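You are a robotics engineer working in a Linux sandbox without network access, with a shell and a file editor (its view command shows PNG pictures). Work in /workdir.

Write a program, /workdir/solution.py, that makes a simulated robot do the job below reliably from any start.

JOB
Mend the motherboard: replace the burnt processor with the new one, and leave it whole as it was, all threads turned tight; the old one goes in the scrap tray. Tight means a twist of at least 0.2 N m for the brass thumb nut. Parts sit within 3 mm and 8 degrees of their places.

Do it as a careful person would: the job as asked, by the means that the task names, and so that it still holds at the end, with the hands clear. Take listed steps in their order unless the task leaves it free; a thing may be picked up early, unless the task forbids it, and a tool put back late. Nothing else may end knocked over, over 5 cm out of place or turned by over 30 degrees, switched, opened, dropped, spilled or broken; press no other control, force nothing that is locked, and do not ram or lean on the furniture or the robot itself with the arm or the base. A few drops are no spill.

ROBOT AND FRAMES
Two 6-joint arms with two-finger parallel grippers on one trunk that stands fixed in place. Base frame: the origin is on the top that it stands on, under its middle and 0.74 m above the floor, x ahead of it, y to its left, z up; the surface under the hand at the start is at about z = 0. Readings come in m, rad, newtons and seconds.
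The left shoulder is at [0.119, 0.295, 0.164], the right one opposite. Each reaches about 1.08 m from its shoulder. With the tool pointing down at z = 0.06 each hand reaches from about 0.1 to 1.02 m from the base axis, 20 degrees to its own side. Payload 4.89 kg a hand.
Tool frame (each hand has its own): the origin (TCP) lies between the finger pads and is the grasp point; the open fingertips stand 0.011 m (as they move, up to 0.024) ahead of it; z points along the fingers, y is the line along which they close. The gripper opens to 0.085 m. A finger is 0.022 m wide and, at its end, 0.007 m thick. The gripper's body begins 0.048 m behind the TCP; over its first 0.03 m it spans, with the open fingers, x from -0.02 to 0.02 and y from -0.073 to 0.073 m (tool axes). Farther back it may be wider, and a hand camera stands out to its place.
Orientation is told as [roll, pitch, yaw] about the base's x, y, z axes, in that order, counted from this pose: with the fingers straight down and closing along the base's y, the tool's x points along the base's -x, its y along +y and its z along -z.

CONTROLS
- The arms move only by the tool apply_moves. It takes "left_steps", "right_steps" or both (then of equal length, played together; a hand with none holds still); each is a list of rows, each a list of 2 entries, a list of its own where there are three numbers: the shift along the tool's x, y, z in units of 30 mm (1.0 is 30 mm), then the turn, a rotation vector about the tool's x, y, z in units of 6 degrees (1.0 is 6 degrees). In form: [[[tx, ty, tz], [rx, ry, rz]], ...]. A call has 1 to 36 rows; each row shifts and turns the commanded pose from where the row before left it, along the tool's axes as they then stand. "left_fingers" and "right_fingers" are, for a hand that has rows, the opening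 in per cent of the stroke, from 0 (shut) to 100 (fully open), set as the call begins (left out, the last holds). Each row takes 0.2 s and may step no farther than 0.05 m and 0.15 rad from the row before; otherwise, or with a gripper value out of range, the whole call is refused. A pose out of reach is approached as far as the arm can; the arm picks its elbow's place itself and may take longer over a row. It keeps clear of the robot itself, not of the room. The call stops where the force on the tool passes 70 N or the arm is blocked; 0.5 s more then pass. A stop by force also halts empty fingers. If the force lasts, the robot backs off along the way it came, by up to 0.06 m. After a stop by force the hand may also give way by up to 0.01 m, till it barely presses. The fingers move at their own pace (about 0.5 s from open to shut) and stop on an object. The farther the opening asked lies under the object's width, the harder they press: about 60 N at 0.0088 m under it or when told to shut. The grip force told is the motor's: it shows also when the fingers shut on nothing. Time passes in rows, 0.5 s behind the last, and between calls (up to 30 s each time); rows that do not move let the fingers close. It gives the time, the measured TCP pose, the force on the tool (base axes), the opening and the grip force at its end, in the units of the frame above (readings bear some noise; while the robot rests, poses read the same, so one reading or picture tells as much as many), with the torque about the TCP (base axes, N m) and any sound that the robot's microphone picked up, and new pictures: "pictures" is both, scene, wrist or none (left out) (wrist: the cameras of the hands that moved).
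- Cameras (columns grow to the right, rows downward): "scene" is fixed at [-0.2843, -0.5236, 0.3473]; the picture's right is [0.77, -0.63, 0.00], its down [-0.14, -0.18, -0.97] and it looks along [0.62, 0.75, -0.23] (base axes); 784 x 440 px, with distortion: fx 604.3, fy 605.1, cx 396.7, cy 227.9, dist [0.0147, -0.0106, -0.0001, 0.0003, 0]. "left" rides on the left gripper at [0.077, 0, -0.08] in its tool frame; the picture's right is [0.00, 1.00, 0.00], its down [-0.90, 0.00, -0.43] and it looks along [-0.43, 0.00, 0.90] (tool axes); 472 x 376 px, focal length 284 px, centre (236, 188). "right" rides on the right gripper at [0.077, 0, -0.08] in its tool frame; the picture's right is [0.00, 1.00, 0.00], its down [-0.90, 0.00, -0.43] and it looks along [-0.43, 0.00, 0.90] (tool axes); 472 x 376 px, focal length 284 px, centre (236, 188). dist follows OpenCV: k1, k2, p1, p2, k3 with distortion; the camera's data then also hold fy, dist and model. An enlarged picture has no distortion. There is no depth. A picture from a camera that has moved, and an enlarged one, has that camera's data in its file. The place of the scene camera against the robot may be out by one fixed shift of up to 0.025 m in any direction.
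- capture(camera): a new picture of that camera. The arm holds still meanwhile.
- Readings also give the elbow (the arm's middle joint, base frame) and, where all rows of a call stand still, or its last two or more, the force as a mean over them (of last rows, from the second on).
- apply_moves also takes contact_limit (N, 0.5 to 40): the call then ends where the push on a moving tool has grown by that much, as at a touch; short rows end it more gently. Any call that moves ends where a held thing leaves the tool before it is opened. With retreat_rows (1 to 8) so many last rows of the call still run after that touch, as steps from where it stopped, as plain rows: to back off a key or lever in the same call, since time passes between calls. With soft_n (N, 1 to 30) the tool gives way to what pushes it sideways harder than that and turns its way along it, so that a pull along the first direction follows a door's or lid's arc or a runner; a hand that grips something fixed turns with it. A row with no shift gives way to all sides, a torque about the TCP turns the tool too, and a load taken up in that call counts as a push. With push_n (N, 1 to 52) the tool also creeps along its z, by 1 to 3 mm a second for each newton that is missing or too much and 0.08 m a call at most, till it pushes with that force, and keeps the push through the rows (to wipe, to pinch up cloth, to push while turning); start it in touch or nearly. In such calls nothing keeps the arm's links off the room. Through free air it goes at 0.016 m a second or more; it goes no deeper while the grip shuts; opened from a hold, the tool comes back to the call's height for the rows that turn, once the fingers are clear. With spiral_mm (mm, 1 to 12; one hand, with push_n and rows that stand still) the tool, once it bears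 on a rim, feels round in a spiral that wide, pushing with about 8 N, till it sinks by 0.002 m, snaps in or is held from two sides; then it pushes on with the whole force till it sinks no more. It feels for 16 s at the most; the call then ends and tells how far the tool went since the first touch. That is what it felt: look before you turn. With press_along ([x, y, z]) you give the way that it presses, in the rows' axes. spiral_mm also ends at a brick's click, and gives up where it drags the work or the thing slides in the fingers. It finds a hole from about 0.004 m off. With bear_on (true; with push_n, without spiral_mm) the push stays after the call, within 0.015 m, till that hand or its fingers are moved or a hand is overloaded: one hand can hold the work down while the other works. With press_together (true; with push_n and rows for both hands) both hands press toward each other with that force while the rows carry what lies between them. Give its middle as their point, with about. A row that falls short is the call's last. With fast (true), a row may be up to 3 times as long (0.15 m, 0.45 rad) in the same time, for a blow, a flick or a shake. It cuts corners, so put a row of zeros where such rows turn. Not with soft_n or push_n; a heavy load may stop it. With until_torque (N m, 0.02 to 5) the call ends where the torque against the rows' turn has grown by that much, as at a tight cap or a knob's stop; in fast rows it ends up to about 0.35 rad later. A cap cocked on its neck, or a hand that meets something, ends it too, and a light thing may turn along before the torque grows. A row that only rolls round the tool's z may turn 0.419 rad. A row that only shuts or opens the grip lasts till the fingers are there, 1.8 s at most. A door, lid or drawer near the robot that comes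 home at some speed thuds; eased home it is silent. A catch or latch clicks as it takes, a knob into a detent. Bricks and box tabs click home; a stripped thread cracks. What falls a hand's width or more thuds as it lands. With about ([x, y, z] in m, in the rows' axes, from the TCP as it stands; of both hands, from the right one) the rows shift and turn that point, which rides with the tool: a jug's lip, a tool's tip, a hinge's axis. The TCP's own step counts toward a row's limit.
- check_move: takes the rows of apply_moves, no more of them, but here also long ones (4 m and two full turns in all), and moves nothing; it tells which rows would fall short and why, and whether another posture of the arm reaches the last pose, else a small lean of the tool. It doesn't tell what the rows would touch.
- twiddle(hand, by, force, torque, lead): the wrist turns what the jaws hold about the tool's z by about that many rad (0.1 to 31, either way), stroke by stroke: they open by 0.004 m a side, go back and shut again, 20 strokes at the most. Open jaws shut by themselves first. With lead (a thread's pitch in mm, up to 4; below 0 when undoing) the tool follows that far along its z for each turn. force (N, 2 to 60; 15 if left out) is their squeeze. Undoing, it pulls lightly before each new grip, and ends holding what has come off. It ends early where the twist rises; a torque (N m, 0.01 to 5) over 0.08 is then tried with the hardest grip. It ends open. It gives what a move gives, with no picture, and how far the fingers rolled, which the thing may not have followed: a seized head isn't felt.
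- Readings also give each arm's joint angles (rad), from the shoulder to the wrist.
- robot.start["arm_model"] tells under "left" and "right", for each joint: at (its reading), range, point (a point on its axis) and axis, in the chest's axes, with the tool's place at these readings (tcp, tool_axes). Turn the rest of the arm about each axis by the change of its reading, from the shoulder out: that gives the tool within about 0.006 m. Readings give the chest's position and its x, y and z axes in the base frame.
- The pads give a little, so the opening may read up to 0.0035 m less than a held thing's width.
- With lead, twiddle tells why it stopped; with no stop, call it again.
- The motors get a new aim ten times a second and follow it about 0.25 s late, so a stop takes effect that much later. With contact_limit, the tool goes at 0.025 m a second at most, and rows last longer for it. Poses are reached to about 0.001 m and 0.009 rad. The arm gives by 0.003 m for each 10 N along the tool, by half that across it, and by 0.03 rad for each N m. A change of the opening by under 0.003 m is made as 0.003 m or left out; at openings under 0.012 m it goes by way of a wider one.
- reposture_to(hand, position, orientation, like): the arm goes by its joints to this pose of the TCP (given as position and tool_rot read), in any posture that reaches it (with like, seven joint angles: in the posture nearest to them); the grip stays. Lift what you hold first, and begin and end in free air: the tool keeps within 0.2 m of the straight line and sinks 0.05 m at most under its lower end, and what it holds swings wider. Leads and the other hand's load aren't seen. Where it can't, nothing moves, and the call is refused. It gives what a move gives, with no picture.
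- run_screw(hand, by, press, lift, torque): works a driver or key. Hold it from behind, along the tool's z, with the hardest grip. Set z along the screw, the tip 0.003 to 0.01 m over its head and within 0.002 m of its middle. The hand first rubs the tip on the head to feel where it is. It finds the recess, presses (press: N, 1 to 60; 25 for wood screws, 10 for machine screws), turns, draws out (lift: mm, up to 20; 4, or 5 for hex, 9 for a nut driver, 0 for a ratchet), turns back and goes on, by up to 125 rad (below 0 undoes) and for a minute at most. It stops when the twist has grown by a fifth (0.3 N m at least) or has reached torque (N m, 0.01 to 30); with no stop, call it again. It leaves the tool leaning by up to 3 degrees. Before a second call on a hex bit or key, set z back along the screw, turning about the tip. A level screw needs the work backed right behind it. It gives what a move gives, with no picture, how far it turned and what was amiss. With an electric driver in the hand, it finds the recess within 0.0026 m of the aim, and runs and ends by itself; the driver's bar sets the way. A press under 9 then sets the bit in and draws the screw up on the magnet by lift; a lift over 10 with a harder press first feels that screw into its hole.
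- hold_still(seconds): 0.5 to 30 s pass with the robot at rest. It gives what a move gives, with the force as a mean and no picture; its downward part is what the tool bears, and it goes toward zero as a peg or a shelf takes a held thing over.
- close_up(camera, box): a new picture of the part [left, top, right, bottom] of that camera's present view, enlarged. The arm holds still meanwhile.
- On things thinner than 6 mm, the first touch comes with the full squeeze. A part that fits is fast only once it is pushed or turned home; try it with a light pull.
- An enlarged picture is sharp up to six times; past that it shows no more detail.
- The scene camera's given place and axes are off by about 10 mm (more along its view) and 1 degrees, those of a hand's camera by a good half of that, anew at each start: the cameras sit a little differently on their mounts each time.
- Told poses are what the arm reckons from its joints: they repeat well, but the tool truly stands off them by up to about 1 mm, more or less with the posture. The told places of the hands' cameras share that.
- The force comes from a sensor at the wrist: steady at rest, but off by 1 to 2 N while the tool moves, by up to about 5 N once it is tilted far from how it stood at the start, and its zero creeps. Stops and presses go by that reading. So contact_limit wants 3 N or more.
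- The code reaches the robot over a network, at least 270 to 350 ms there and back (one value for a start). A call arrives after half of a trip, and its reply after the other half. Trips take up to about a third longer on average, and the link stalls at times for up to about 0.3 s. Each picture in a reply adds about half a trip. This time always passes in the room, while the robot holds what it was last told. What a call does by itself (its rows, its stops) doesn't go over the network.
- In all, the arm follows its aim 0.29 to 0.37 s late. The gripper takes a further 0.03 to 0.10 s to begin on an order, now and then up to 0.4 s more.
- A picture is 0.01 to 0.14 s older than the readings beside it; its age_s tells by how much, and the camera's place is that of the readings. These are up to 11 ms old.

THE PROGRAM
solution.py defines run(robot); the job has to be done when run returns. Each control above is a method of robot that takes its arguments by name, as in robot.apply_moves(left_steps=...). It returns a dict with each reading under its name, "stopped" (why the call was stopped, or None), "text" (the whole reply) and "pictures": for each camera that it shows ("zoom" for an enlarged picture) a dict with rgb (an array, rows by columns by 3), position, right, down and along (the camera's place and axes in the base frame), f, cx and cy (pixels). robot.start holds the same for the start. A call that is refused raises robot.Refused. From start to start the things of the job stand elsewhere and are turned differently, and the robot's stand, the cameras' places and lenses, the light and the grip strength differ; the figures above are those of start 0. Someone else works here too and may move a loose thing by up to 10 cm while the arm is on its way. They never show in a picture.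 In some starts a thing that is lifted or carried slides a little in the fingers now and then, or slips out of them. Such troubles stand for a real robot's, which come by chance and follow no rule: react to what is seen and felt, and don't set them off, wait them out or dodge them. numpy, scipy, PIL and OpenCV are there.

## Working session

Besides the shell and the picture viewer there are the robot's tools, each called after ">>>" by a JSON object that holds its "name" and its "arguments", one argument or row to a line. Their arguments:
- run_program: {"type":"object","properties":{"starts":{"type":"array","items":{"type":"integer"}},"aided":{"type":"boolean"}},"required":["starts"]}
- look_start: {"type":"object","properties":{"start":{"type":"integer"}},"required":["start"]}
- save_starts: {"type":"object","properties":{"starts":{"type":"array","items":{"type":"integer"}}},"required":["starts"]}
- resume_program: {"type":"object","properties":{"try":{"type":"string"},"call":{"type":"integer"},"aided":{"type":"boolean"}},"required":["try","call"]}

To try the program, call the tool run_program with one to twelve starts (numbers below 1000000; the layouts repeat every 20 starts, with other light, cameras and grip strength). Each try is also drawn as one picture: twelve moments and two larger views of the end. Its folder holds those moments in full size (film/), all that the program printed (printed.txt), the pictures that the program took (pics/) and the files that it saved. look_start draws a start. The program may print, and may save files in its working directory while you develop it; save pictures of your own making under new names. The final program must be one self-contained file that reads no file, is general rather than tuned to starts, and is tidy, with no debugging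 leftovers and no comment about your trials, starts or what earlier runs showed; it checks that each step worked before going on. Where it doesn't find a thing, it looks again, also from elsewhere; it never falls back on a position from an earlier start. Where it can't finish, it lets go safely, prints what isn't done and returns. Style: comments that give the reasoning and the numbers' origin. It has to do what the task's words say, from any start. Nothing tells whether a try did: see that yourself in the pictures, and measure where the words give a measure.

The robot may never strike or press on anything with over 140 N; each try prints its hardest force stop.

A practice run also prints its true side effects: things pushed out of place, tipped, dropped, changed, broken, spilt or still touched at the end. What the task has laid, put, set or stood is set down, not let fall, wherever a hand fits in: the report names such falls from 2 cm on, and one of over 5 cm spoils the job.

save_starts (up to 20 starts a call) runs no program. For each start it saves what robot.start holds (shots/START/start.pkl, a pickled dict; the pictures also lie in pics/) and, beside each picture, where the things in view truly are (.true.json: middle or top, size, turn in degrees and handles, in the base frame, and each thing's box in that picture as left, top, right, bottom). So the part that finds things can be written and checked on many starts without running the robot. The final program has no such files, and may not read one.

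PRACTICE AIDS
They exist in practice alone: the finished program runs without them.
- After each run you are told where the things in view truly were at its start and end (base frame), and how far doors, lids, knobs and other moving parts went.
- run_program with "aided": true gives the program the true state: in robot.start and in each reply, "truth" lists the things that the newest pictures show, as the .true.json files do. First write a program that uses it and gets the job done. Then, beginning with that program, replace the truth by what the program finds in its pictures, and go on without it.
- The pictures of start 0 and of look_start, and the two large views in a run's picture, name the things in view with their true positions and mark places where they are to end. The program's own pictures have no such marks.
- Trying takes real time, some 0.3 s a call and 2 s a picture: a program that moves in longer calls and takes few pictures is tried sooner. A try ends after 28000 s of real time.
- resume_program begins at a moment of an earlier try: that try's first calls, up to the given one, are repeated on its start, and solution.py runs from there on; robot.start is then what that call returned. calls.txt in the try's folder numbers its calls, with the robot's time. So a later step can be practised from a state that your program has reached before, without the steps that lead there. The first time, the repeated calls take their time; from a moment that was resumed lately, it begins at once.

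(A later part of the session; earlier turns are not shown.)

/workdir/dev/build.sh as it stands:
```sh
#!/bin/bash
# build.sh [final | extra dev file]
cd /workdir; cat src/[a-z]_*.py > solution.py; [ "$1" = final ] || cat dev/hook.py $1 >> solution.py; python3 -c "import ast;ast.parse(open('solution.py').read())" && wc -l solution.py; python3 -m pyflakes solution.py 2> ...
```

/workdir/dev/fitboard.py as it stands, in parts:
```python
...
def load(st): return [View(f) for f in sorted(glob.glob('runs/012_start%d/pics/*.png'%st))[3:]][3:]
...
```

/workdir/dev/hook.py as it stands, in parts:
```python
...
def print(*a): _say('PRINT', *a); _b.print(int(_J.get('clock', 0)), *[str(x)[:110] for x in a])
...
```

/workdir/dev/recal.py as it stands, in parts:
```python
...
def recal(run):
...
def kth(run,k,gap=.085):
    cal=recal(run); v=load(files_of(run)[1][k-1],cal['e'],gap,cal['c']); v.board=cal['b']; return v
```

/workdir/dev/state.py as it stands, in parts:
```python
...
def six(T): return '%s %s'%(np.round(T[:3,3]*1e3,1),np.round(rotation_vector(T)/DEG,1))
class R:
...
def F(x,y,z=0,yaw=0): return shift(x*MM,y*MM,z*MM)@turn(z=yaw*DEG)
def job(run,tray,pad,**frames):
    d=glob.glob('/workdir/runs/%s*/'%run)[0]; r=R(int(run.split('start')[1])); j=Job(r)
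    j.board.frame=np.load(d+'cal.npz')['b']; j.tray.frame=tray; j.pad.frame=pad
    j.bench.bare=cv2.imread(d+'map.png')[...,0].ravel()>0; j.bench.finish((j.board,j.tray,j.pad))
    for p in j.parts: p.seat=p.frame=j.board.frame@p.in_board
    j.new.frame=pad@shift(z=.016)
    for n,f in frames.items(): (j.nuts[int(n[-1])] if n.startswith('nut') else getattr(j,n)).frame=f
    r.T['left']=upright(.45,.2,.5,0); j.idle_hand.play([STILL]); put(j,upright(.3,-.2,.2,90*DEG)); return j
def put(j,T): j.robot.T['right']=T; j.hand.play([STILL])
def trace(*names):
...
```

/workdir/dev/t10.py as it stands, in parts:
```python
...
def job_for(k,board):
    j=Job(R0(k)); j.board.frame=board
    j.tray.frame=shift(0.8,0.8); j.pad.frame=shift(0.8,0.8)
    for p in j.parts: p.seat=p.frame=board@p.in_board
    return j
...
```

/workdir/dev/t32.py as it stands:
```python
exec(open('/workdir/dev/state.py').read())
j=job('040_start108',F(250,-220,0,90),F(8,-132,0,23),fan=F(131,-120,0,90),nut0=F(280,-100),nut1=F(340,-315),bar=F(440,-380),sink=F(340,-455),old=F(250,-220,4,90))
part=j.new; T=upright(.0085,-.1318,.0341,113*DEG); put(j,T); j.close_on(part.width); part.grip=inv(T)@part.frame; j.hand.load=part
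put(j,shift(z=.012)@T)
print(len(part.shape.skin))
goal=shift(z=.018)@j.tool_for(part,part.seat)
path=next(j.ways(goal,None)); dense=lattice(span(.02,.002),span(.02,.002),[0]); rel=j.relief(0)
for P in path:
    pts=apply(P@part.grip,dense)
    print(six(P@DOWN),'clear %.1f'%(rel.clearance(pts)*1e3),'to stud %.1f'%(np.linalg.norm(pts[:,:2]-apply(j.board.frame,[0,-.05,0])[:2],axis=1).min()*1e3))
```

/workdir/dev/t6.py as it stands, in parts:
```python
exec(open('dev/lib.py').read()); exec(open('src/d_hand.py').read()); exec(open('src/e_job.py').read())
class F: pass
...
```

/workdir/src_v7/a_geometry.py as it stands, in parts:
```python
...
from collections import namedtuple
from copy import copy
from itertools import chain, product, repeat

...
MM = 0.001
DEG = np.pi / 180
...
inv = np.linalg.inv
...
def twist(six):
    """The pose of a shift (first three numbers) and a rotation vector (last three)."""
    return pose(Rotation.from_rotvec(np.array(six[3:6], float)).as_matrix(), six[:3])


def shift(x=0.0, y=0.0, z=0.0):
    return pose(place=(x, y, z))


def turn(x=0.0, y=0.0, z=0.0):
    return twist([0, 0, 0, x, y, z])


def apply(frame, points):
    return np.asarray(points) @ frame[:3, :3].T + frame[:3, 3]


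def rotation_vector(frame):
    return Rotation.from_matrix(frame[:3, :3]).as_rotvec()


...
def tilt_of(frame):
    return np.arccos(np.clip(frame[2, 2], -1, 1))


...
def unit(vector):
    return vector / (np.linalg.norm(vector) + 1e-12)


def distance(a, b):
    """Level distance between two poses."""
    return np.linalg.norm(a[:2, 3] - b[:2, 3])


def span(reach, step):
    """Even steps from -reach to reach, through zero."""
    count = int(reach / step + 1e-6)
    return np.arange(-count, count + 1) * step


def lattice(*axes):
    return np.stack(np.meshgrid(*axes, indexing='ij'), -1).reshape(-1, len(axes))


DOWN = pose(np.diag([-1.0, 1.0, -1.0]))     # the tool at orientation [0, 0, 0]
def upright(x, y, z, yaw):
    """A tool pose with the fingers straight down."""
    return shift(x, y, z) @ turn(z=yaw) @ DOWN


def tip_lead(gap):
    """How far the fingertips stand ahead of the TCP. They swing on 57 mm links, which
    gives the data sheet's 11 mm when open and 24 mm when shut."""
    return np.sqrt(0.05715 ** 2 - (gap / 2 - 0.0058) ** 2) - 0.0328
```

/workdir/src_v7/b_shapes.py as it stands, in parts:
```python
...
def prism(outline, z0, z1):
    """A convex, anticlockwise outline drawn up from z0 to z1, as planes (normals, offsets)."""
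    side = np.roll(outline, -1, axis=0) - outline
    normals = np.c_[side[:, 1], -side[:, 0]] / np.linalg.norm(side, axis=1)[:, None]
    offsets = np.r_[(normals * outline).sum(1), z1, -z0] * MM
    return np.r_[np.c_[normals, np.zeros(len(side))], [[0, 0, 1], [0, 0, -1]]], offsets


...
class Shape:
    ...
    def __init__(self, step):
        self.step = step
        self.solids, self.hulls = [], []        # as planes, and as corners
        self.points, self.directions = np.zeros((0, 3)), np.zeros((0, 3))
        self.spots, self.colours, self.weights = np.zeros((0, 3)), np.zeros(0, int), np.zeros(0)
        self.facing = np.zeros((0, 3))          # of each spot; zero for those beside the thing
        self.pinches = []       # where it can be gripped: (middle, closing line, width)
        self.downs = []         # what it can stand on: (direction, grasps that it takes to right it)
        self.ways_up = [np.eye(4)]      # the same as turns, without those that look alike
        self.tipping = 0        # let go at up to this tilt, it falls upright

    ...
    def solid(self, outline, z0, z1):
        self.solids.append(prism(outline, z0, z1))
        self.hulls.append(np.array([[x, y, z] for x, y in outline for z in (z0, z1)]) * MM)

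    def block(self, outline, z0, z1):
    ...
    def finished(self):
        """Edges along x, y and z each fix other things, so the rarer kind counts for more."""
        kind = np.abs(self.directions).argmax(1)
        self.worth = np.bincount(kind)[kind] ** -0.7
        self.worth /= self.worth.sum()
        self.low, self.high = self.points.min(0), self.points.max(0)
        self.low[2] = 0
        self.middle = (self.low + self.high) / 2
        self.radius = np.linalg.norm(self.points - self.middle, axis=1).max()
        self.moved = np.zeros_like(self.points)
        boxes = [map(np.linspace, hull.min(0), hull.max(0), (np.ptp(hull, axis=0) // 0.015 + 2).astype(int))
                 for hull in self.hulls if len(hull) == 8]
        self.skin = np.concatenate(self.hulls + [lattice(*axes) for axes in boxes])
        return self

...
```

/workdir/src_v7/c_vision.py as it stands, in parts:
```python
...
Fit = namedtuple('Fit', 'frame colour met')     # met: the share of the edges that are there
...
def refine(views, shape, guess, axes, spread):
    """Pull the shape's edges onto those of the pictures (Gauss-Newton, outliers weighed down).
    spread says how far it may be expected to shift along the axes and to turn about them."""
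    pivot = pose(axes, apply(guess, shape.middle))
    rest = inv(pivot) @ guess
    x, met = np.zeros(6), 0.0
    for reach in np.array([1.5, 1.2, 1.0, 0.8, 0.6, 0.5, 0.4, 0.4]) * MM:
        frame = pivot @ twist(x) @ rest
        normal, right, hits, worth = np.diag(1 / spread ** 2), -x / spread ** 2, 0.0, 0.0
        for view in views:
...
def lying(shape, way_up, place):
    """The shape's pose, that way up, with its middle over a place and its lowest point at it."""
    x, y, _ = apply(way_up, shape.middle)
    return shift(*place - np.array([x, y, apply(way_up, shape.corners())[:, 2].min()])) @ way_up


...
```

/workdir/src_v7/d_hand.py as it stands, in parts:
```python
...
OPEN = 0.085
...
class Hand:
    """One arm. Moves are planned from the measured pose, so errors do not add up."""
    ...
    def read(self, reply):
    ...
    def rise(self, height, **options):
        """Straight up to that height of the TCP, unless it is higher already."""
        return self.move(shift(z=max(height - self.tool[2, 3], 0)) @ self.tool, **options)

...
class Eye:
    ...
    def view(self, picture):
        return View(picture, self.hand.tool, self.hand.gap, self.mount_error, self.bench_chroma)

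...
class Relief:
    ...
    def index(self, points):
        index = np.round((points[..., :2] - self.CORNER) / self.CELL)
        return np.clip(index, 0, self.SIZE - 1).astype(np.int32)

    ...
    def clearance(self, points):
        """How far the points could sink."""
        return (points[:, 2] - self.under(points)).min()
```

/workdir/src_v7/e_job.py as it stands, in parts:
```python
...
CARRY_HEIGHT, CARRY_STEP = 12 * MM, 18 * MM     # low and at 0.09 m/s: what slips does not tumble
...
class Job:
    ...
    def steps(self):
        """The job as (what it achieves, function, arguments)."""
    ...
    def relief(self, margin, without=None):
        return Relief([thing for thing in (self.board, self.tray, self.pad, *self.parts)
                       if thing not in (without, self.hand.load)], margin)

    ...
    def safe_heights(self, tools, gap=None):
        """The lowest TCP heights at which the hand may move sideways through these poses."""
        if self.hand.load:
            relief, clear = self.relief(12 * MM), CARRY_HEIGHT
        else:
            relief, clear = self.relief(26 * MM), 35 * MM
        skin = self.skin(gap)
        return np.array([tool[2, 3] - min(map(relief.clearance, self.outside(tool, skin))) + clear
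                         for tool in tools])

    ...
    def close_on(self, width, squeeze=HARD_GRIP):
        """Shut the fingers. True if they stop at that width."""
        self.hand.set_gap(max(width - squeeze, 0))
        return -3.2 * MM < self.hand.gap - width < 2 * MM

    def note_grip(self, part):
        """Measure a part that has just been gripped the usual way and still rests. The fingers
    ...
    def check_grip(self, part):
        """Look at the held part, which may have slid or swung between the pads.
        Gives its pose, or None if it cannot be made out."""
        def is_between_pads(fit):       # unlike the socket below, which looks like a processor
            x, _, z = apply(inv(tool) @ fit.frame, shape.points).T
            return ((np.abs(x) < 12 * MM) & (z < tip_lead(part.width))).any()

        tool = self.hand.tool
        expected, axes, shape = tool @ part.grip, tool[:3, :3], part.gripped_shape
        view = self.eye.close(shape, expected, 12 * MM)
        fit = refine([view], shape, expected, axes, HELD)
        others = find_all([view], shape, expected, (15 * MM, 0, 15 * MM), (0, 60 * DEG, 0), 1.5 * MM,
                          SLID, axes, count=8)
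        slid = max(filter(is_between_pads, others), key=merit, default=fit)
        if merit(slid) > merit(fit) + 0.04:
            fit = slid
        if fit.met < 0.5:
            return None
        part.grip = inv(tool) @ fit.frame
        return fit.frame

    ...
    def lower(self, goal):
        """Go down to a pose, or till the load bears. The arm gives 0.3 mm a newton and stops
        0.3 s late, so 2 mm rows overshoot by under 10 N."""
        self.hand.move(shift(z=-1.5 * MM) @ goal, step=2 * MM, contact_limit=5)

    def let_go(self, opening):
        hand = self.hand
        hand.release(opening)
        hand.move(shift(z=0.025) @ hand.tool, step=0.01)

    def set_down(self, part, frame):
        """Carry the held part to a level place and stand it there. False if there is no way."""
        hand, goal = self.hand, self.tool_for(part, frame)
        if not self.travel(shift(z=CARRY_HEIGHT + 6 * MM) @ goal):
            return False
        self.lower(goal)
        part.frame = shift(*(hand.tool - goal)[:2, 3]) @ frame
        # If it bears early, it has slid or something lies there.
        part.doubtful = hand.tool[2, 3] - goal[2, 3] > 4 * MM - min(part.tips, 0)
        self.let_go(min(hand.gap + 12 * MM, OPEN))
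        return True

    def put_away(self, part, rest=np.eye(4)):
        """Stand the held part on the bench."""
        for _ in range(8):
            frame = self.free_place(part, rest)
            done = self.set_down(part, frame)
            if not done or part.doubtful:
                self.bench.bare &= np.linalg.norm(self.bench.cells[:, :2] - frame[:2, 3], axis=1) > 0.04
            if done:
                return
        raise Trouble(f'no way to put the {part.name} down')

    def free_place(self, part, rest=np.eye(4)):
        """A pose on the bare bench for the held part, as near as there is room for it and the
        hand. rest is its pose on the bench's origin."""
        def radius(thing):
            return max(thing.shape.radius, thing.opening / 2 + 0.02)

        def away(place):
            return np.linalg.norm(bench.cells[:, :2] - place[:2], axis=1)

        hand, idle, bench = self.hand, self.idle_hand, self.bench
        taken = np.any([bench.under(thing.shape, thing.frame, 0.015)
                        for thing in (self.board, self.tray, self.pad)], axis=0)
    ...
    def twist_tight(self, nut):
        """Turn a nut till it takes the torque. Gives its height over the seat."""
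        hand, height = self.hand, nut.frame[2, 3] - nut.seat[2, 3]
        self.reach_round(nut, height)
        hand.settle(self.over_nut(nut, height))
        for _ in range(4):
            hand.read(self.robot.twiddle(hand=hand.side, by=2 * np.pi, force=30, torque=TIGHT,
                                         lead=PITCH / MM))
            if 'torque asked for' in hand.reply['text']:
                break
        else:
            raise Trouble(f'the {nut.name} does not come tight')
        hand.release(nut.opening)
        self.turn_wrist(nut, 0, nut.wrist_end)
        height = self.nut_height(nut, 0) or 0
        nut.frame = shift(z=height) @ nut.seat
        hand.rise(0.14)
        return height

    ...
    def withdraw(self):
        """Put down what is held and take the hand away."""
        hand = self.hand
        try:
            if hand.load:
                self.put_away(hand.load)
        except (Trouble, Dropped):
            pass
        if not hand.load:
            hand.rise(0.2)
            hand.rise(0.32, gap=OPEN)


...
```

```bash
cd /workdir && cat dev/ed.py && python3 - <<'E'
import re
def rep(f,a,b):
    s=open(f).read(); assert s.count(a)==1,(s.count(a),a); open(f,'w').write(s.replace(a,b))
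B='src/b_shapes.py'; E='src/e_job.py'; A='src/a_geometry.py'
rep(B,"""        self.solids, self.hulls = [], []        # as planes, and as corners
""","""        self.solids, self.hulls = [], []        # as planes, and as corners
        self.skin = np.zeros((0, 3))            # as points, too dense for a stud to pass between
""")
rep(B,"""        self.solids.append(prism(outline, z0, z1))
        self.hulls.append(np.array([[x, y, z] for x, y in outline for z in (z0, z1)]) * MM)
""","""        normals, offsets = prism(outline, z0, z1)
        hull = np.array([[x, y, z] for x, y in outline for z in (z0, z1)]) * MM
        counts = (np.ptp(hull, axis=0) // 0.015 + 2).astype(int)
        grid = lattice(*map(np.linspace, hull.min(0), hull.max(0), counts))
        self.solids.append((normals, offsets))
        self.hulls.append(hull)
        self.skin = np.r_[self.skin, hull, grid[(grid @ normals.T < offsets + 0.1 * MM).all(1)]]
""")
rep(B,"""        boxes = [map(np.linspace, hull.min(0), hull.max(0), (np.ptp(hull, axis=0) // 0.015 + 2).astype(int))
                 for hull in self.hulls if len(hull) == 8]
        self.skin = np.concatenate(self.hulls + [lattice(*axes) for axes in boxes])
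""","")
rep(E,"""        def is_between_pads(fit):       # unlike the socket below, which looks like a processor
            x, _, z = apply(inv(tool) @ fit.frame, shape.points).T
            return ((np.abs(x) < 12 * MM) & (z < tip_lead(part.width))).any()
""","""        def is_credible(fit):
            \"\"\"Between the pads, unlike the socket below; and not edge-on, which fits any few lines.\"\"\"
            x, _, z = apply(inv(tool) @ fit.frame, shape.points).T
            return (((np.abs(x) < 12 * MM) & (z < tip_lead(part.width))).any()
                    and unit(apply(inv(fit.frame), view.camera[:3, 3]))[2] > 0.2)
""")
rep(E,"filter(is_between_pads, others)","filter(is_credible, others)")
rep(E,"""    def put_away(self, part, rest=np.eye(4)):
        \"\"\"Stand the held part on the bench.\"\"\"
""","""    def put_away(self, part, rest=None):
        \"\"\"Stand the held part on the bench. rest is its pose on the bench's origin, if not upright.\"\"\"
        if rest is None:        # it may have swung farther than the tool can lean everywhere
            lean = np.arctan2(part.grip[0, 2], -part.grip[2, 2])
            lacking = np.clip(lean, -25 * DEG, 25 * DEG) - lean
            rest = lying(part.shape, turn(*lacking * part.grip[1, :3]), np.zeros(3))
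""")
rep(E,"""    def free_place(self, part, rest=np.eye(4)):
        \"\"\"A pose on the bare bench for the held part, as near as there is room for it and the
        hand. rest is its pose on the bench's origin.\"\"\"
""","""    def free_place(self, part, rest):
        \"\"\"A pose on the bare bench for the held part, as near as there is room for it and the hand.\"\"\"
""")
rep(E,"relief, clear = self.relief(12 * MM), CARRY_HEIGHT","relief, clear = self.relief(16 * MM), CARRY_HEIGHT")
rep(E,"""        \"\"\"Put down what is held and take the hand away.\"\"\"
        hand = self.hand
        try:
            if hand.load:
                self.put_away(hand.load)
        except (Trouble, Dropped):
            pass
        if not hand.load:
            hand.rise(0.2)
            hand.rise(0.32, gap=OPEN)
""","""        \"\"\"Put down what is held, right where it is if need be, and take the hand away.\"\"\"
        hand = self.hand
        if hand.load:
            with suppress(Trouble, Dropped):
                self.put_away(hand.load)
        if hand.load:
            with suppress(Dropped):
                self.lower(shift(z=-hand.tool[2, 3]) @ hand.tool)
            self.let_go(min(hand.gap + 12 * MM, OPEN))
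        hand.rise(0.2)
        hand.rise(0.32, gap=OPEN)
""")
rep(A,"from copy import copy\n","from contextlib import suppress\nfrom copy import copy\n")
E
python3 dev/t32.py | tail -16; ls runs/*/map.png | sed 's/.*start//; s/\/.*//' | awk '{print $1%20}' | sort -n | uniq | tr '\n' ' '; python3 -c "
import json,glob
print([ (t['name'],t.get('centre'),t.get('yaw')) for t in json.load(open(glob.glob('/workdir/shots/8/pics/*scene.true.json')[0]))])"; grep -h "find pic" runs/035_start220/log.txt | sed -n 8,13p
```

```text
def edit(p):
    global s,path
    path='/workdir/'+p; s=open(path).read()
def rep(a,b,n=1):
    global s
    assert s.count(a)==n,(a,s.count(a)); s=s.replace(a,b)
def between(a,b,new):
    global s
    i=s.index(a); j=s.index(b,i); s=s[:i]+new+s[j:]
def save(): open(path,'w').write(s)
[ 170.  -110.    64.6] [  0.    0.  101.4] clear 16.5 to stud 89.0
[169.5 -92.2  64.6] [  0.    0.  100.1] clear 16.5 to stud 71.8
[169.  -74.4  70.3] [ 0.   0.  98.8] clear 40.2 to stud 54.3
[168.8 -65.5  83.7] [ 0.   0.  98.2] clear 56.6 to stud 45.6
[168.5 -56.6  97.2] [ 0.   0.  97.6] clear 60.5 to stud 36.8
[168.3 -47.7 110.6] [ 0.   0.  96.9] clear 62.5 to stud 28.0
[168.1 -38.8 124.1] [ 0.   0.  96.3] clear 76.0 to stud 19.1
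[167.6 -21.  128.6] [ 0.  0. 95.] clear 16.5 to stud 1.4
[167.1  -3.2 128.6] [ 0.   0.  93.8] clear 16.5 to stud 0.9
[166.6  14.6 128.6] [ 0.   0.  92.5] clear 16.5 to stud 0.5
[166.1  32.4 124.1] [ 0.   0.  91.2] clear 66.0 to stud 12.2
[165.9  41.3 110.6] [ 0.   0.  90.6] clear 52.5 to stud 21.1
[165.6  50.2  97.2] [ 0.  0. 90.] clear 39.1 to stud 30.0
[165.6  50.2  97.2] [ 0.  0. 90.] clear 39.1 to stud 30.0
[165.6  50.2  79.6] [ 0.  0. 90.] clear 21.5 to stud 30.0
[165.6  50.2  62.1] [ 0.  0. 90.] clear 4.0 to stud 30.0
0 1 2 3 4 5 6 7 8 9 10 11 12 13 14 15 16 17 18 19   52.5       find pic 34 [163.6 153.8   4. ][ 0.3  0.4 -0.1] col 0.95 met 0.83 t 0.2
  55.1       find pic 37 [164.  153.7   4.1][ 0.3  0.4 -0.1] col 0.83 met 0.85 t 0.2
  55.1       find pic 37 [ 251.3 -122.7   -0.2][-0.3  0.1 89.4] col 0.80 met 0.61 t 0.1
  55.1       find pic 37 [104.1 -70.7   0.5][ 0.   0.2 35.2] col 0.67 met 0.93 t 0.0
  63.9       find pic 41 [165.3 150.3  67.9][-0.1 -0.  -0.2] col 0.91 met 0.77 t 0.2
  71.6       find pic 48 [165.2 150.3  67.8][-0.1  0.   0. ] col 0.79 met 0.80 t 0.1Traceback (most recent call last):
  File "<string>", line 3, in <module>
    print([ (t['name'],t.get('centre'),t.get('yaw')) for t in json.load(open(glob.glob('/workdir/shots/8/pics/*scene.true.json')[0]))])
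             ~^^^^^^^^
TypeError: string indices must be integers, not 'str'
```

```bash
cd /workdir && cat > dev/audit.py <<'E'
"""whole job on a fake robot with each layout's map; least true clearance on every travel"""
exec(open('/workdir/dev/state.py').read())
import re
def find(views,shape,guess,*a,**k): return Fit(guess,1,1)
def find_all(*a,**k): return []
def refine(views,shape,guess,*a,**k): return Fit(guess,1,1)
def as_seen(v,s,f): return s
R.capture=lambda s,**k: dict(pictures={'right':s.start['pictures']['right']},text='')
R.close_up=lambda s,**k: dict(pictures={'zoom':s.start['pictures']['right']},text='')
R.twiddle=lambda s,**k: dict(s.rep,stopped=None,text='torque asked for')
def dense(shape):
    out=[]
    for (n,o),h in zip(shape.solids,shape.hulls):
        g=lattice(*map(np.linspace,h.min(0)[:2],h.max(0)[:2],(np.ptp(h,axis=0)[:2]//.003+2).astype(int)),[h[:,2].min()]); out+=[h,g[(g@n.T<o+1e-4).all(1)]]
    return np.concatenate(out)
def dense_hand(gap):
    i,t=gap/2/MM,tip_lead(gap)/MM
    f=np.r_[lattice(span(11,2.2),i+np.arange(0,8,2.5),[t]),lattice(span(12,3),i+np.arange(0,14,3),[t-30]),lattice(span(19,3),i+np.arange(0,31,3),[t-45]),lattice(span(20,4),np.arange(0,74,4),[-48])]
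    cam=np.array([[x,y,-84+(x-56)*18/42] for y in span(24,4) for x in np.arange(56,99,3)])
    return np.r_[f,f*[1,-1,1],cam]*MM
_f=Hand.follow; worst={}
_t=Job.travel
def travel(self,g,gap=None):
    J['on']=1; r=_t(self,g,gap); J['on']=0
    if not r: print('   no way',six(g@DOWN))
    return r
Job.travel=travel; J={}
def follow(self,path,gap=None,**o):
    if J.get('on'):
        j=J['j']; rel=j.relief(0); pts=dense_hand(gap or self.gap)
        if self.load: pts=np.r_[pts,apply(self.load.grip,dense(self.load.shape))]
        prev=self.tool
        for P in path:
            d=inv(prev)@P
            if distance(prev,P)>.002 or np.linalg.norm(rotation_vector(d))>.02:
                for s in (.25,.5,.75,1):
                    T=prev@twist(s*np.r_[d[:3,3],rotation_vector(d)]); c=rel.clearance(apply(T,pts)); n=self.load.name if self.load else 'empty'
                    worst[n]=min(worst.get(n,1),c)
            prev=P
    return _f(self,path,gap,**o)
Hand.follow=follow
for k in map(int,sys.argv[1:]):
    for d in sorted(glob.glob('/workdir/runs/*/log.txt'))[::-1]:
        run=d.split('/')[-2]
        if int(run.split('start')[1])%20==k and os.path.exists(d[:-7]+'map.png'): break
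    L=open(d).read(); L=L[L.index(' CAL '):]
    tray,pad=[F(*list(map(float,a.split()))[:2],0,float(b.split()[2])) for a,b in re.findall(r'find pic \d+ \[([^\]]*)\]\[([^\]]*)\]',L)[:2]]
    j=J['j']=job(run,tray,pad); worst.clear(); j.eye.bench_chroma=np.zeros(2)
    try:
        for _,f,*a in j.steps()[1:]: f(*a)
    except Trouble as e: print(e)
    print(k,run,{n.split()[0]:round(c*1e3) for n,c in worst.items()},flush=True)
E
(python3 dev/audit.py 0 1 2 3 4 5 6 7 8 9 > /tmp/a1.txt 2>&1 &  python3 dev/audit.py 10 11 12 13 14 15 16 17 18 19 > /tmp/a2.txt 2>&1; wait); cat /tmp/a1.txt /tmp/a2.txt
```

```text
0 035_start220 {'empty': 35, 'fan': 12, 'first': 12, 'second': 12, 'clamp': 12, 'heat': 12, 'burnt': 12, 'new': 12}
1 021_start21 {'empty': 31, 'fan': 12, 'first': 12, 'second': 12, 'clamp': 12, 'heat': 12, 'burnt': 12, 'new': 12}
2 027_start42 {'empty': 35, 'fan': 12, 'first': 12, 'second': 12, 'clamp': 12, 'heat': 12, 'burnt': 12, 'new': 12}
3 035_start203 {'empty': 31, 'fan': 12, 'first': 12, 'second': 12, 'clamp': 12, 'heat': 12, 'burnt': 12, 'new': 12}
4 016_start4 {'empty': 35, 'fan': 12, 'first': 12, 'second': 12, 'clamp': 12, 'heat': 12, 'burnt': 12, 'new': 12}
5 016_start5 {'empty': 35, 'fan': 12, 'first': 12, 'second': 12, 'clamp': 12, 'heat': 12, 'burnt': 12, 'new': 12}
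   no way [ 560.  -360.    45.5] [ 0.  0. 90.]
   no way [ 550. -400.   51.] [ 0.  0. 90.]
6 028_start46 {'empty': 28, 'fan': 12, 'first': 12, 'second': 12, 'clamp': 12, 'heat': 12, 'burnt': 12, 'new': 12}
7 015_start7 {'empty': 32, 'fan': 12, 'first': 12, 'second': 12, 'clamp': 12, 'heat': 12, 'burnt': 12, 'new': 15}
8 015_start8 {'empty': 32, 'fan': 12, 'first': 12, 'second': 12, 'clamp': 12, 'heat': 12, 'burnt': 12, 'new': 12}
9 028_start49 {'empty': 32, 'fan': 12, 'first': 12, 'second': 12, 'clamp': 12, 'heat': 12, 'burnt': 12, 'new': 12}
10 016_start10 {'empty': 28, 'fan': 12, 'first': 12, 'second': 12, 'clamp': 12, 'heat': 12, 'burnt': 12, 'new': 12}
11 017_start11 {'empty': 32, 'fan': 12, 'first': 12, 'second': 12, 'clamp': 12, 'heat': 12, 'burnt': 12, 'new': 12}
12 017_start12 {'empty': 35, 'fan': 12, 'first': 12, 'second': 12, 'clamp': 12, 'heat': 12, 'burnt': 12, 'new': 12}
13 017_start13 {'empty': 35, 'fan': 13, 'first': 12, 'second': 12, 'clamp': 12, 'heat': 12, 'burnt': 12, 'new': 12}
14 035_start234 {'empty': 31, 'fan': 12, 'first': 12, 'second': 12, 'clamp': 12, 'heat': 12, 'burnt': 12, 'new': 12}
15 035_start295 {'empty': 31, 'fan': 12, 'first': 12, 'second': 12, 'clamp': 12, 'heat': 12, 'burnt': 12, 'new': 12}
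16 035_start276 {'empty': 28, 'fan': 12, 'first': 12, 'second': 12, 'clamp': 12, 'heat': 12, 'burnt': 12, 'new': 12}
17 035_start217 {'empty': 35, 'fan': 12, 'first': 12, 'second': 12, 'clamp': 12, 'heat': 12, 'burnt': 12, 'new': 12}
Traceback (most recent call last):
  File "/workdir/dev/audit.py", line 46, in <module>
    L=open(d).read(); L=L[L.index(' CAL '):]
                          ~~~~~~~^^^^^^^^^
ValueError: substring not found
```

```bash
cd /workdir && sed -i "s/and os.path.exists(d\[:-7\]+'map.png'): break/and os.path.exists(d[:-7]+'map.png') and ' CAL ' in open(d).read(): break/" dev/audit.py && python3 dev/audit.py 18 19 &
cd /workdir && cat > dev/t31.py <<'E'
exec(open('/workdir/dev/recal.py').read())
r='040_start108'; j=job_for(8,recal(r)['b']); part=j.new
v=kth(r,48,.038)
part.frame=shift(.008,-.132,.016)@turn(z=23*DEG); j.hand.tool=v.tool; j.eye.close=lambda *a: v
print(j.note_grip(part),six(part.grip)); g=part.grip
v=kth(r,49,.038); j.hand.tool=v.tool; f=j.check_grip(part); print(six(v.tool@DOWN),six(f),six(inv(g)@part.grip))
E
python3 dev/t31.py
cat > dev/t33.py <<'E'
exec(open('/workdir/dev/state.py').read())
trace('free_place','set_down')
for name,sw in (('new',0),('new',-21),('new',-60),('new',45),('sink',-30),('bar',30),('bar',-30),('fan',-30)):
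    j=job('040_start108',F(250,-220,0,90),F(8,-132,0,23),fan=F(131,-120,0,90),nut0=F(280,-100),nut1=F(340,-315),bar=F(440,-380),sink=F(340,-455),old=F(250,-220,4,90))
    part=getattr(j,name); T=part.seat@upright(0,0,part.tips,90*DEG)@shift(z=-tip_lead(part.width)); put(j,T); j.close_on(part.width); part.grip=inv(T)@part.seat@turn(x=sw*DEG); j.hand.load=part
    put(j,shift(z=part.entry+.01)@T); print(name,sw)
    try: j.put_away(part); print('    tool',six(j.hand.tool@DOWN),'lean %.0f'%(tilt_of(j.hand.tool@DOWN)/DEG),'part tilt %.0f'%(tilt_of(part.frame)/DEG))
    except Trouble as e: print(e)
E
python3 dev/t33.py; wait
```

```text
True [ 0.81 -0.17 18.2 ] [-127.55  126.72   -0.46]
[165.12  50.6   62.01] [-0.05 -0.06 90.43] [165.13  51.26  46.29] [-22.96   0.05  -0.58] [-0.17  1.47  2.47] [-23.31   0.06  -0.63]
new 0
   free_place new processor [0. 0. 0.] [0. 0. 0.] -> [ 560. -370.    0.] [ 0.  0. -0.] 0.0s
   set_down new processor [ 560. -370.    0.] [ 0.  0. -0.] -> True 0.1s
    tool [ 560.  -370.    43.1] [ 0.  0. 90.] lean 0 part tilt 0
new -21
   free_place new processor [0. 0. 0.] [0. 0. 0.] -> [250. 220.   0.] [ -0.  -0. -90.] 0.0s
   set_down new processor [250. 220.   0.] [ -0.  -0. -90.] -> True 0.0s
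    tool [243.  220.   41.7] [ -0. -21.  -0.] lean 21 part tilt 0
new -60
   free_place new processor [-0.  -1.7 11.5] [-35.   0.   0.] -> [248.3 220.   11.5] [-27.4  27.4 -87. ] 0.0s
   set_down new processor [248.3 220.   11.5] [-27.4  27.4 -87. ] -> True 0.0s
    tool [240.  220.   52.8] [ -0. -25.  -0.] lean 25 part tilt 35
new 45
   free_place new processor [0.  1.  6.8] [20. -0.  0.] -> [249.3 220.7   6.8] [19.   7.8 44.5] 0.0s
   set_down new processor [249.3 220.7   6.8] [19.   7.8 44.5] -> True 0.0s
    tool [243.5 226.6  48.1] [-29.3  12.2 132.3] lean 25 part tilt 20
sink -30
   free_place heat sink [-0.  -1.1  2.2] [-5.  0.  0.] -> [248.9 230.    2.2] [ -3.9   3.9 -90. ] 0.0s
   set_down heat sink [248.9 230.    2.2] [ -3.9   3.9 -90. ] -> True 0.0s
    tool [234.9 230.   55.7] [ -0. -25.  -0.] lean 25 part tilt 5
bar 30
   free_place clamp bar [0.  0.4 5.1] [ 5. -0.  0.] -> [250.  230.4   5.1] [ 5. -0. -0.] 0.0s
   set_down clamp bar [250.  230.4   5.1] [ 5. -0. -0.] -> True 0.0s
    tool [250.  242.   53.6] [-19.6  19.6  88.4] lean 25 part tilt 5
bar -30
   free_place clamp bar [-0.  -0.4  5.1] [-5.  0.  0.] -> [249.6 230.    5.1] [ -3.9   3.9 -90. ] 0.0s
   set_down clamp bar [249.6 230.    5.1] [ -3.9   3.9 -90. ] -> True 0.0s
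    tool [238.  230.   53.6] [ -0. -25.  -0.] lean 25 part tilt 5
fan -30
   free_place fan [-0.  -1.3  5. ] [-5.  0.  0.] -> [248.7 230.    5. ] [ -3.9   3.9 -90. ] 0.0s
   set_down fan [248.7 230.    5. ] [ -3.9   3.9 -90. ] -> True 0.0s
    tool [239.6 230.   48. ] [ -0. -25.  -0.] lean 25 part tilt 5
18 019_start18 {'empty': 35, 'fan': 12, 'first': 12, 'second': 12, 'clamp': 12, 'heat': 12, 'burnt': 12, 'new': 12}
19 021_start19 {'empty': 35, 'fan': 12, 'first': 12, 'second': 12, 'clamp': 12, 'heat': 12, 'burnt': 12, 'new': 12}
```

```bash
cd /workdir && awk 'length>110' src/*.py; dev/build.sh && python3 dev/mock.py 4 | tail -3; dev/build.sh final && cp solution.py final_v3.py
```

```text
2146 solution.py
764 The motherboard is mended.
767 done 767.6000000000171
2072 solution.py
```

>>> {"name": "run_program", "arguments": {
  "starts": [112,113,114,115,116,117,118,119,121,123,128,130]
}}

```text
start 112: the program ran to its end; ended at 1857 s after 996 calls; force stops 0; side effects: none; picture: runs/041_start112/film.png
truly, at the start (base frame, m): new processor middle [0.066, -0.118, 0.019], turned -99.0 degrees; heat sink middle [0.165, 0.05, 0.044], turned -90.0 degrees; clamp bar middle [0.165, 0.05, 0.06], turned -90.0 degrees; brass thumb nut middle [0.165, 0.1, 0.073], turned -90.0 degrees; brass thumb nut middle [0.165, 0.0, 0.073], turned -90.0 degrees; cooling fan middle [0.165, 0.05, 0.083], turned -90.0 degrees; cooler leaflet middle [0.398, 0.162, 0.133], turned -97.0 degrees
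truly, at the end (base frame, m): heat sink middle [0.165, 0.05, 0.045], turned -90.0 degrees; clamp bar middle [0.164, 0.05, 0.06], turned -90.0 degrees; brass thumb nut middle [0.165, 0.1, 0.073], turned -23.0 degrees; brass thumb nut middle [0.165, 0.0, 0.073], turned 173.0 degrees; cooling fan middle [0.165, 0.05, 0.083], turned -90.0 degrees; burnt processor middle [0.25, -0.22, 0.007], turned 0.0 degrees; scrap tray inside top [0.25, -0.219, 0.004], turned -90.0 degrees; scrap tray middle [0.25, -0.219, 0.013], turned -90.0 degrees; pink pad middle [0.065, -0.13, 0.008], turned -101.0 degrees; cooler leaflet middle [0.398, 0.162, 0.133], turned -97.0 degrees
The new processor has slipped out of the fingers.
Looking for the new processor.
Looking for the new processor.
Looking for the new processor.
Looking for the new processor.
Looking for the new processor.
Looking for the new processor.
Looking for the new processor.
The new processor has slipped out of the fingers.
Looking for the new processor.
Looking for the new processor.
Looking for the clamp bar.
The motherboard is mended.

start 113: the program did not end by itself; ended at 41 s after 25 calls; force stops 0; side effects: none; picture: runs/041_start113/film.png
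truly, at the start (base frame, m): new processor middle [0.075, -0.166, 0.019], turned -72.0 degrees; heat sink middle [0.165, 0.05, 0.044], turned -90.0 degrees; clamp bar middle [0.165, 0.05, 0.06], turned -90.0 degrees; brass thumb nut middle [0.165, 0.1, 0.073], turned -90.0 degrees; brass thumb nut middle [0.165, 0.0, 0.073], turned -90.0 degrees; cooling fan middle [0.165, 0.05, 0.083], turned -90.0 degrees; scrap tray inside top [0.25, -0.22, 0.004], turned -90.0 degrees; cooler leaflet middle [0.51, 0.042, 0.133], turned -85.0 degrees
truly, at the end (base frame, m): new processor middle [0.075, -0.166, 0.019], turned -72.0 degrees; heat sink middle [0.165, 0.05, 0.044], turned -90.0 degrees; clamp bar middle [0.165, 0.05, 0.06], turned -90.0 degrees; brass thumb nut middle [0.165, 0.1, 0.073], turned -90.0 degrees; brass thumb nut middle [0.165, 0.0, 0.073], turned -90.0 degrees; cooling fan middle [0.165, 0.05, 0.083], turned -90.0 degrees; scrap tray inside top [0.25, -0.22, 0.004], turned -90.0 degrees; pink pad middle [0.075, -0.166, 0.008], turned -72.0 degrees; scrap tray middle [0.25, -0.22, 0.013], turned -90.0 degrees; cooler leaflet middle [0.51, 0.042, 0.133], turned -85.0 degrees

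start 114: the program ran to its end; ended at 1300 s after 703 calls; force stops 0; side effects: none; picture: runs/041_start114/film.png
truly, at the start (base frame, m): new processor middle [0.035, -0.174, 0.019], turned -67.0 degrees; heat sink middle [0.165, 0.05, 0.044], turned -90.0 degrees; clamp bar middle [0.165, 0.05, 0.06], turned -90.0 degrees; brass thumb nut middle [0.165, 0.1, 0.073], turned -90.0 degrees; brass thumb nut middle [0.165, 0.0, 0.073], turned -90.0 degrees; cooling fan middle [0.165, 0.05, 0.083], turned -90.0 degrees; scrap tray inside top [0.25, -0.22, 0.004], turned -90.0 degrees; cooler leaflet middle [0.484, 0.078, 0.133], turned -78.0 degrees; scrap tray middle [0.25, -0.22, 0.013], turned -90.0 degrees
truly, at the end (base frame, m): heat sink middle [0.165, 0.05, 0.045], turned -91.0 degrees; clamp bar middle [0.165, 0.05, 0.06], turned -90.0 degrees; brass thumb nut middle [0.165, 0.1, 0.073], turned -27.0 degrees; brass thumb nut middle [0.165, 0.0, 0.073], turned -159.0 degrees; cooling fan middle [0.165, 0.05, 0.083], turned -90.0 degrees; burnt processor middle [0.251, -0.221, 0.007], turned 0.0 degrees; scrap tray inside top [0.25, -0.22, 0.004], turned -90.0 degrees; scrap tray middle [0.25, -0.22, 0.013], turned -90.0 degrees; pink pad middle [0.036, -0.174, 0.008], turned -67.0 degrees; cooler leaflet middle [0.484, 0.078, 0.133], turned -78.0 degrees
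The heat sink has slipped out of the fingers.
Looking for the heat sink.
Looking for the heat sink.
The motherboard is mended.

start 115: the program ran to its end; ended at 1163 s after 616 calls; force stops 0; side effects: none; picture: runs/041_start115/film.png
truly, at the start (base frame, m): new processor middle [0.119, -0.067, 0.019], turned -64.0 degrees; heat sink middle [0.165, 0.15, 0.044], turned -90.0 degrees; clamp bar middle [0.165, 0.15, 0.06], turned -90.0 degrees; brass thumb nut middle [0.165, 0.2, 0.073], turned -90.0 degrees; brass thumb nut middle [0.165, 0.1, 0.073], turned -90.0 degrees; cooling fan middle [0.165, 0.15, 0.083], turned -90.0 degrees; scrap tray inside top [0.25, -0.12, 0.004], turned -90.0 degrees; cooler leaflet middle [0.497, 0.076, 0.133], turned -106.0 degrees; scrap tray middle [0.25, -0.12, 0.013], turned -90.0 degrees
truly, at the end (base frame, m): heat sink middle [0.165, 0.15, 0.044], turned -90.0 degrees; clamp bar middle [0.165, 0.15, 0.06], turned -90.0 degrees; brass thumb nut middle [0.165, 0.2, 0.073], turned -92.0 degrees; brass thumb nut middle [0.165, 0.1, 0.073], turned 98.0 degrees; cooling fan middle [0.165, 0.15, 0.083], turned -90.0 degrees; burnt processor middle [0.25, -0.121, 0.007], turned 0.0 degrees; scrap tray inside top [0.25, -0.12, 0.004], turned -90.0 degrees; scrap tray middle [0.25, -0.12, 0.013], turned -90.0 degrees; pink pad middle [0.119, -0.067, 0.008], turned -64.0 degrees; cooler leaflet middle [0.497, 0.076, 0.133], turned -106.0 degrees
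Looking for the fan.
The motherboard is mended.

start 116: the program ran to its end; ended at 1049 s after 562 calls; force stops 0; side effects: none; picture: runs/041_start116/film.png
truly, at the start (base frame, m): new processor middle [0.04, -0.11, 0.019], turned -118.0 degrees; heat sink middle [0.165, 0.1, 0.044], turned -90.0 degrees; clamp bar middle [0.165, 0.1, 0.06], turned -90.0 degrees; brass thumb nut middle [0.165, 0.15, 0.073], turned -90.0 degrees; brass thumb nut middle [0.165, 0.05, 0.073], turned -90.0 degrees; cooling fan middle [0.165, 0.1, 0.083], turned -90.0 degrees; scrap tray inside top [0.25, -0.17, 0.004], turned -90.0 degrees; cooler leaflet middle [0.488, 0.101, 0.133], turned -102.0 degrees; scrap tray middle [0.25, -0.17, 0.013], turned -90.0 degrees
truly, at the end (base frame, m): heat sink middle [0.165, 0.1, 0.045], turned -91.0 degrees; clamp bar middle [0.165, 0.1, 0.06], turned -90.0 degrees; brass thumb nut middle [0.165, 0.15, 0.073], turned 67.0 degrees; brass thumb nut middle [0.165, 0.05, 0.073], turned -167.0 degrees; cooling fan middle [0.165, 0.1, 0.083], turned -90.0 degrees; burnt processor middle [0.249, -0.17, 0.007], turned 180.0 degrees; scrap tray inside top [0.25, -0.17, 0.004], turned -90.0 degrees; scrap tray middle [0.25, -0.17, 0.013], turned -90.0 degrees; pink pad middle [0.04, -0.109, 0.008], turned -118.0 degrees; cooler leaflet middle [0.488, 0.101, 0.133], turned -102.0 degrees
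The motherboard is mended.

start 117: the program ran to its end; ended at 1158 s after 638 calls; force stops 0; side effects: none; picture: runs/041_start117/film.png
truly, at the start (base frame, m): new processor middle [0.104, 0.0, 0.019], turned -71.0 degrees; heat sink middle [0.165, 0.15, 0.044], turned -90.0 degrees; clamp bar middle [0.165, 0.15, 0.06], turned -90.0 degrees; brass thumb nut middle [0.165, 0.2, 0.073], turned -90.0 degrees; brass thumb nut middle [0.165, 0.1, 0.073], turned -90.0 degrees; cooling fan middle [0.165, 0.15, 0.083], turned -90.0 degrees; scrap tray inside top [0.25, -0.12, 0.004], turned -90.0 degrees; cooler leaflet middle [0.496, 0.034, 0.133], turned -95.0 degrees; scrap tray middle [0.25, -0.12, 0.013], turned -90.0 degrees; pink pad middle [0.104, 0.0, 0.008], turned -71.0 degrees
truly, at the end (base frame, m): heat sink middle [0.165, 0.15, 0.045], turned -90.0 degrees; clamp bar middle [0.165, 0.151, 0.06], turned -90.0 degrees; brass thumb nut middle [0.165, 0.2, 0.073], turned -113.0 degrees; brass thumb nut middle [0.165, 0.1, 0.073], turned 173.0 degrees; cooling fan middle [0.165, 0.15, 0.083], turned -90.0 degrees; burnt processor middle [0.249, -0.121, 0.007], turned 1.0 degrees; scrap tray inside top [0.25, -0.12, 0.004], turned -90.0 degrees; scrap tray middle [0.25, -0.12, 0.013], turned -90.0 degrees; pink pad middle [0.104, 0.0, 0.008], turned -71.0 degrees; cooler leaflet middle [0.496, 0.034, 0.133], turned -95.0 degrees
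Looking for the second thumb nut.
The motherboard is mended.

start 118: the program ran to its end; ended at 1119 s after 592 calls; force stops 0; side effects: none; picture: runs/041_start118/film.png
truly, at the start (base frame, m): new processor middle [0.042, -0.178, 0.019], turned -125.0 degrees; heat sink middle [0.165, -0.05, 0.044], turned -90.0 degrees; clamp bar middle [0.165, -0.05, 0.06], turned -90.0 degrees; brass thumb nut middle [0.165, 0.0, 0.073], turned -90.0 degrees; brass thumb nut middle [0.165, -0.1, 0.073], turned -90.0 degrees; cooling fan middle [0.165, -0.05, 0.083], turned -90.0 degrees; cooler leaflet middle [0.452, -0.032, 0.133], turned -81.0 degrees; scrap tray middle [0.25, -0.32, 0.013], turned -90.0 degrees
truly, at the end (base frame, m): heat sink middle [0.165, -0.05, 0.045], turned -91.0 degrees; clamp bar middle [0.164, -0.049, 0.06], turned -90.0 degrees; brass thumb nut middle [0.165, 0.0, 0.073], turned 169.0 degrees; brass thumb nut middle [0.165, -0.1, 0.073], turned 135.0 degrees; cooling fan middle [0.165, -0.05, 0.083], turned -90.0 degrees; burnt processor middle [0.251, -0.32, 0.007], turned -180.0 degrees; scrap tray inside top [0.25, -0.32, 0.004], turned -90.0 degrees; scrap tray middle [0.25, -0.32, 0.013], turned -90.0 degrees; pink pad middle [0.042, -0.178, 0.008], turned -125.0 degrees; cooler leaflet middle [0.452, -0.032, 0.133], turned -81.0 degrees
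The motherboard is mended.

start 119: the program did not end by itself; ended at 63 s after 37 calls; force stops 0; side effects: none; picture: runs/041_start119/film.png
truly, at the start (base frame, m): new processor middle [0.046, -0.147, 0.019], turned -115.0 degrees; heat sink middle [0.165, 0.05, 0.044], turned -90.0 degrees; clamp bar middle [0.165, 0.05, 0.06], turned -90.0 degrees; brass thumb nut middle [0.165, 0.1, 0.073], turned -90.0 degrees; brass thumb nut middle [0.165, 0.0, 0.073], turned -90.0 degrees; cooling fan middle [0.165, 0.05, 0.083], turned -90.0 degrees; scrap tray inside top [0.25, -0.22, 0.004], turned -90.0 degrees; cooler leaflet middle [0.499, 0.067, 0.133], turned -77.0 degrees
truly, at the end (base frame, m): new processor middle [0.046, -0.147, 0.019], turned -115.0 degrees; heat sink middle [0.165, 0.05, 0.044], turned -90.0 degrees; clamp bar middle [0.165, 0.05, 0.06], turned -90.0 degrees; brass thumb nut middle [0.165, 0.1, 0.073], turned -90.0 degrees; brass thumb nut middle [0.165, 0.0, 0.073], turned -90.0 degrees; cooling fan middle [0.165, 0.05, 0.083], turned -90.0 degrees; scrap tray inside top [0.25, -0.22, 0.004], turned -90.0 degrees; pink pad middle [0.046, -0.147, 0.008], turned -115.0 degrees; scrap tray middle [0.25, -0.22, 0.013], turned -90.0 degrees; cooler leaflet middle [0.499, 0.067, 0.133], turned -77.0 degrees

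start 121: the program ran to its end; ended at 1102 s after 578 calls; force stops 0; side effects: none; picture: runs/041_start121/film.png
truly, at the start (base frame, m): new processor middle [0.089, -0.095, 0.019], turned -108.0 degrees; heat sink middle [0.165, 0.05, 0.044], turned -90.0 degrees; clamp bar middle [0.165, 0.05, 0.06], turned -90.0 degrees; brass thumb nut middle [0.165, 0.1, 0.073], turned -90.0 degrees; brass thumb nut middle [0.165, 0.0, 0.073], turned -90.0 degrees; cooling fan middle [0.165, 0.05, 0.083], turned -90.0 degrees; scrap tray inside top [0.25, -0.22, 0.004], turned -90.0 degrees; cooler leaflet middle [0.421, 0.094, 0.133], turned -97.0 degrees
truly, at the end (base frame, m): heat sink middle [0.165, 0.05, 0.045], turned -90.0 degrees; clamp bar middle [0.165, 0.05, 0.061], turned -90.0 degrees; brass thumb nut middle [0.165, 0.1, 0.073], turned -49.0 degrees; brass thumb nut middle [0.165, 0.0, 0.073], turned -112.0 degrees; cooling fan middle [0.165, 0.05, 0.083], turned -90.0 degrees; burnt processor middle [0.25, -0.22, 0.007], turned 1.0 degrees; scrap tray inside top [0.25, -0.22, 0.004], turned -90.0 degrees; scrap tray middle [0.25, -0.22, 0.013], turned -90.0 degrees; pink pad middle [0.088, -0.096, 0.008], turned -107.0 degrees; cooler leaflet middle [0.421, 0.094, 0.133], turned -97.0 degrees
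Looking for the first thumb nut.
The motherboard is mended.

start 123: the program ran to its end; ended at 1171 s after 567 calls; force stops 0; side effects: none; picture: runs/041_start123/film.png
truly, at the start (base frame, m): heat sink middle [0.165, 0.05, 0.044], turned -90.0 degrees; clamp bar middle [0.165, 0.05, 0.06], turned -90.0 degrees; brass thumb nut middle [0.165, 0.1, 0.073], turned -90.0 degrees; brass thumb nut middle [0.165, 0.0, 0.073], turned -90.0 degrees; cooling fan middle [0.165, 0.05, 0.083], turned -90.0 degrees; scrap tray inside top [0.25, -0.22, 0.004], turned -90.0 degrees; cooler leaflet middle [0.506, -0.055, 0.133], turned -100.0 degrees
truly, at the end (base frame, m): heat sink middle [0.165, 0.05, 0.044], turned -90.0 degrees; clamp bar middle [0.164, 0.05, 0.06], turned -90.0 degrees; brass thumb nut middle [0.165, 0.1, 0.073], turned 36.0 degrees; brass thumb nut middle [0.165, 0.0, 0.073], turned 107.0 degrees; cooling fan middle [0.165, 0.05, 0.083], turned -90.0 degrees; burnt processor middle [0.25, -0.22, 0.007], turned 0.0 degrees; scrap tray inside top [0.25, -0.22, 0.004], turned -90.0 degrees; scrap tray middle [0.25, -0.22, 0.013], turned -90.0 degrees; pink pad middle [0.068, -0.111, 0.008], turned -93.0 degrees; cooler leaflet middle [0.506, -0.055, 0.133], turned -100.0 degrees
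The motherboard is mended.

start 128: the program did not end by itself; ended at 53 s after 29 calls; force stops 0; side effects: none; picture: runs/041_start128/film.png
truly, at the start (base frame, m): new processor middle [0.008, -0.132, 0.019], turned -67.0 degrees; heat sink middle [0.165, 0.05, 0.044], turned -90.0 degrees; clamp bar middle [0.165, 0.05, 0.06], turned -90.0 degrees; brass thumb nut middle [0.165, 0.1, 0.073], turned -90.0 degrees; brass thumb nut middle [0.165, 0.0, 0.073], turned -90.0 degrees; cooling fan middle [0.165, 0.05, 0.083], turned -90.0 degrees; scrap tray inside top [0.25, -0.22, 0.004], turned -90.0 degrees; cooler leaflet middle [0.499, -0.038, 0.133], turned -76.0 degrees; scrap tray middle [0.25, -0.22, 0.013], turned -90.0 degrees
truly, at the end (base frame, m): new processor middle [0.008, -0.132, 0.019], turned -67.0 degrees; heat sink middle [0.165, 0.05, 0.044], turned -90.0 degrees; clamp bar middle [0.165, 0.05, 0.06], turned -90.0 degrees; brass thumb nut middle [0.165, 0.1, 0.073], turned -90.0 degrees; brass thumb nut middle [0.165, 0.0, 0.073], turned -90.0 degrees; cooling fan middle [0.165, 0.05, 0.083], turned -90.0 degrees; scrap tray inside top [0.25, -0.22, 0.004], turned -90.0 degrees; pink pad middle [0.008, -0.132, 0.008], turned -67.0 degrees; cooler leaflet middle [0.499, -0.038, 0.133], turned -76.0 degrees; scrap tray middle [0.25, -0.22, 0.013], turned -90.0 degrees

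start 130: the program did not end by itself; ended at 62 s after 37 calls; force stops 0; side effects: none; picture: runs/041_start130/film.png
truly, at the start (base frame, m): new processor middle [0.06, -0.121, 0.019], turned -57.0 degrees; heat sink middle [0.165, 0.05, 0.044], turned -90.0 degrees; clamp bar middle [0.165, 0.05, 0.06], turned -90.0 degrees; brass thumb nut middle [0.165, 0.1, 0.073], turned -90.0 degrees; brass thumb nut middle [0.165, 0.0, 0.073], turned -90.0 degrees; cooling fan middle [0.165, 0.05, 0.083], turned -90.0 degrees; scrap tray inside top [0.25, -0.22, 0.004], turned -90.0 degrees; cooler leaflet middle [0.387, 0.16, 0.133], turned -88.0 degrees
truly, at the end (base frame, m): new processor middle [0.06, -0.121, 0.019], turned -57.0 degrees; heat sink middle [0.165, 0.05, 0.044], turned -90.0 degrees; clamp bar middle [0.165, 0.05, 0.06], turned -90.0 degrees; brass thumb nut middle [0.165, 0.1, 0.073], turned -90.0 degrees; brass thumb nut middle [0.165, 0.0, 0.073], turned -90.0 degrees; cooling fan middle [0.165, 0.05, 0.083], turned -90.0 degrees; scrap tray inside top [0.25, -0.22, 0.004], turned -90.0 degrees; pink pad middle [0.06, -0.121, 0.008], turned -57.0 degrees; cooler leaflet middle [0.387, 0.16, 0.133], turned -88.0 degrees; scrap tray middle [0.25, -0.22, 0.013], turned -90.0 degrees
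```

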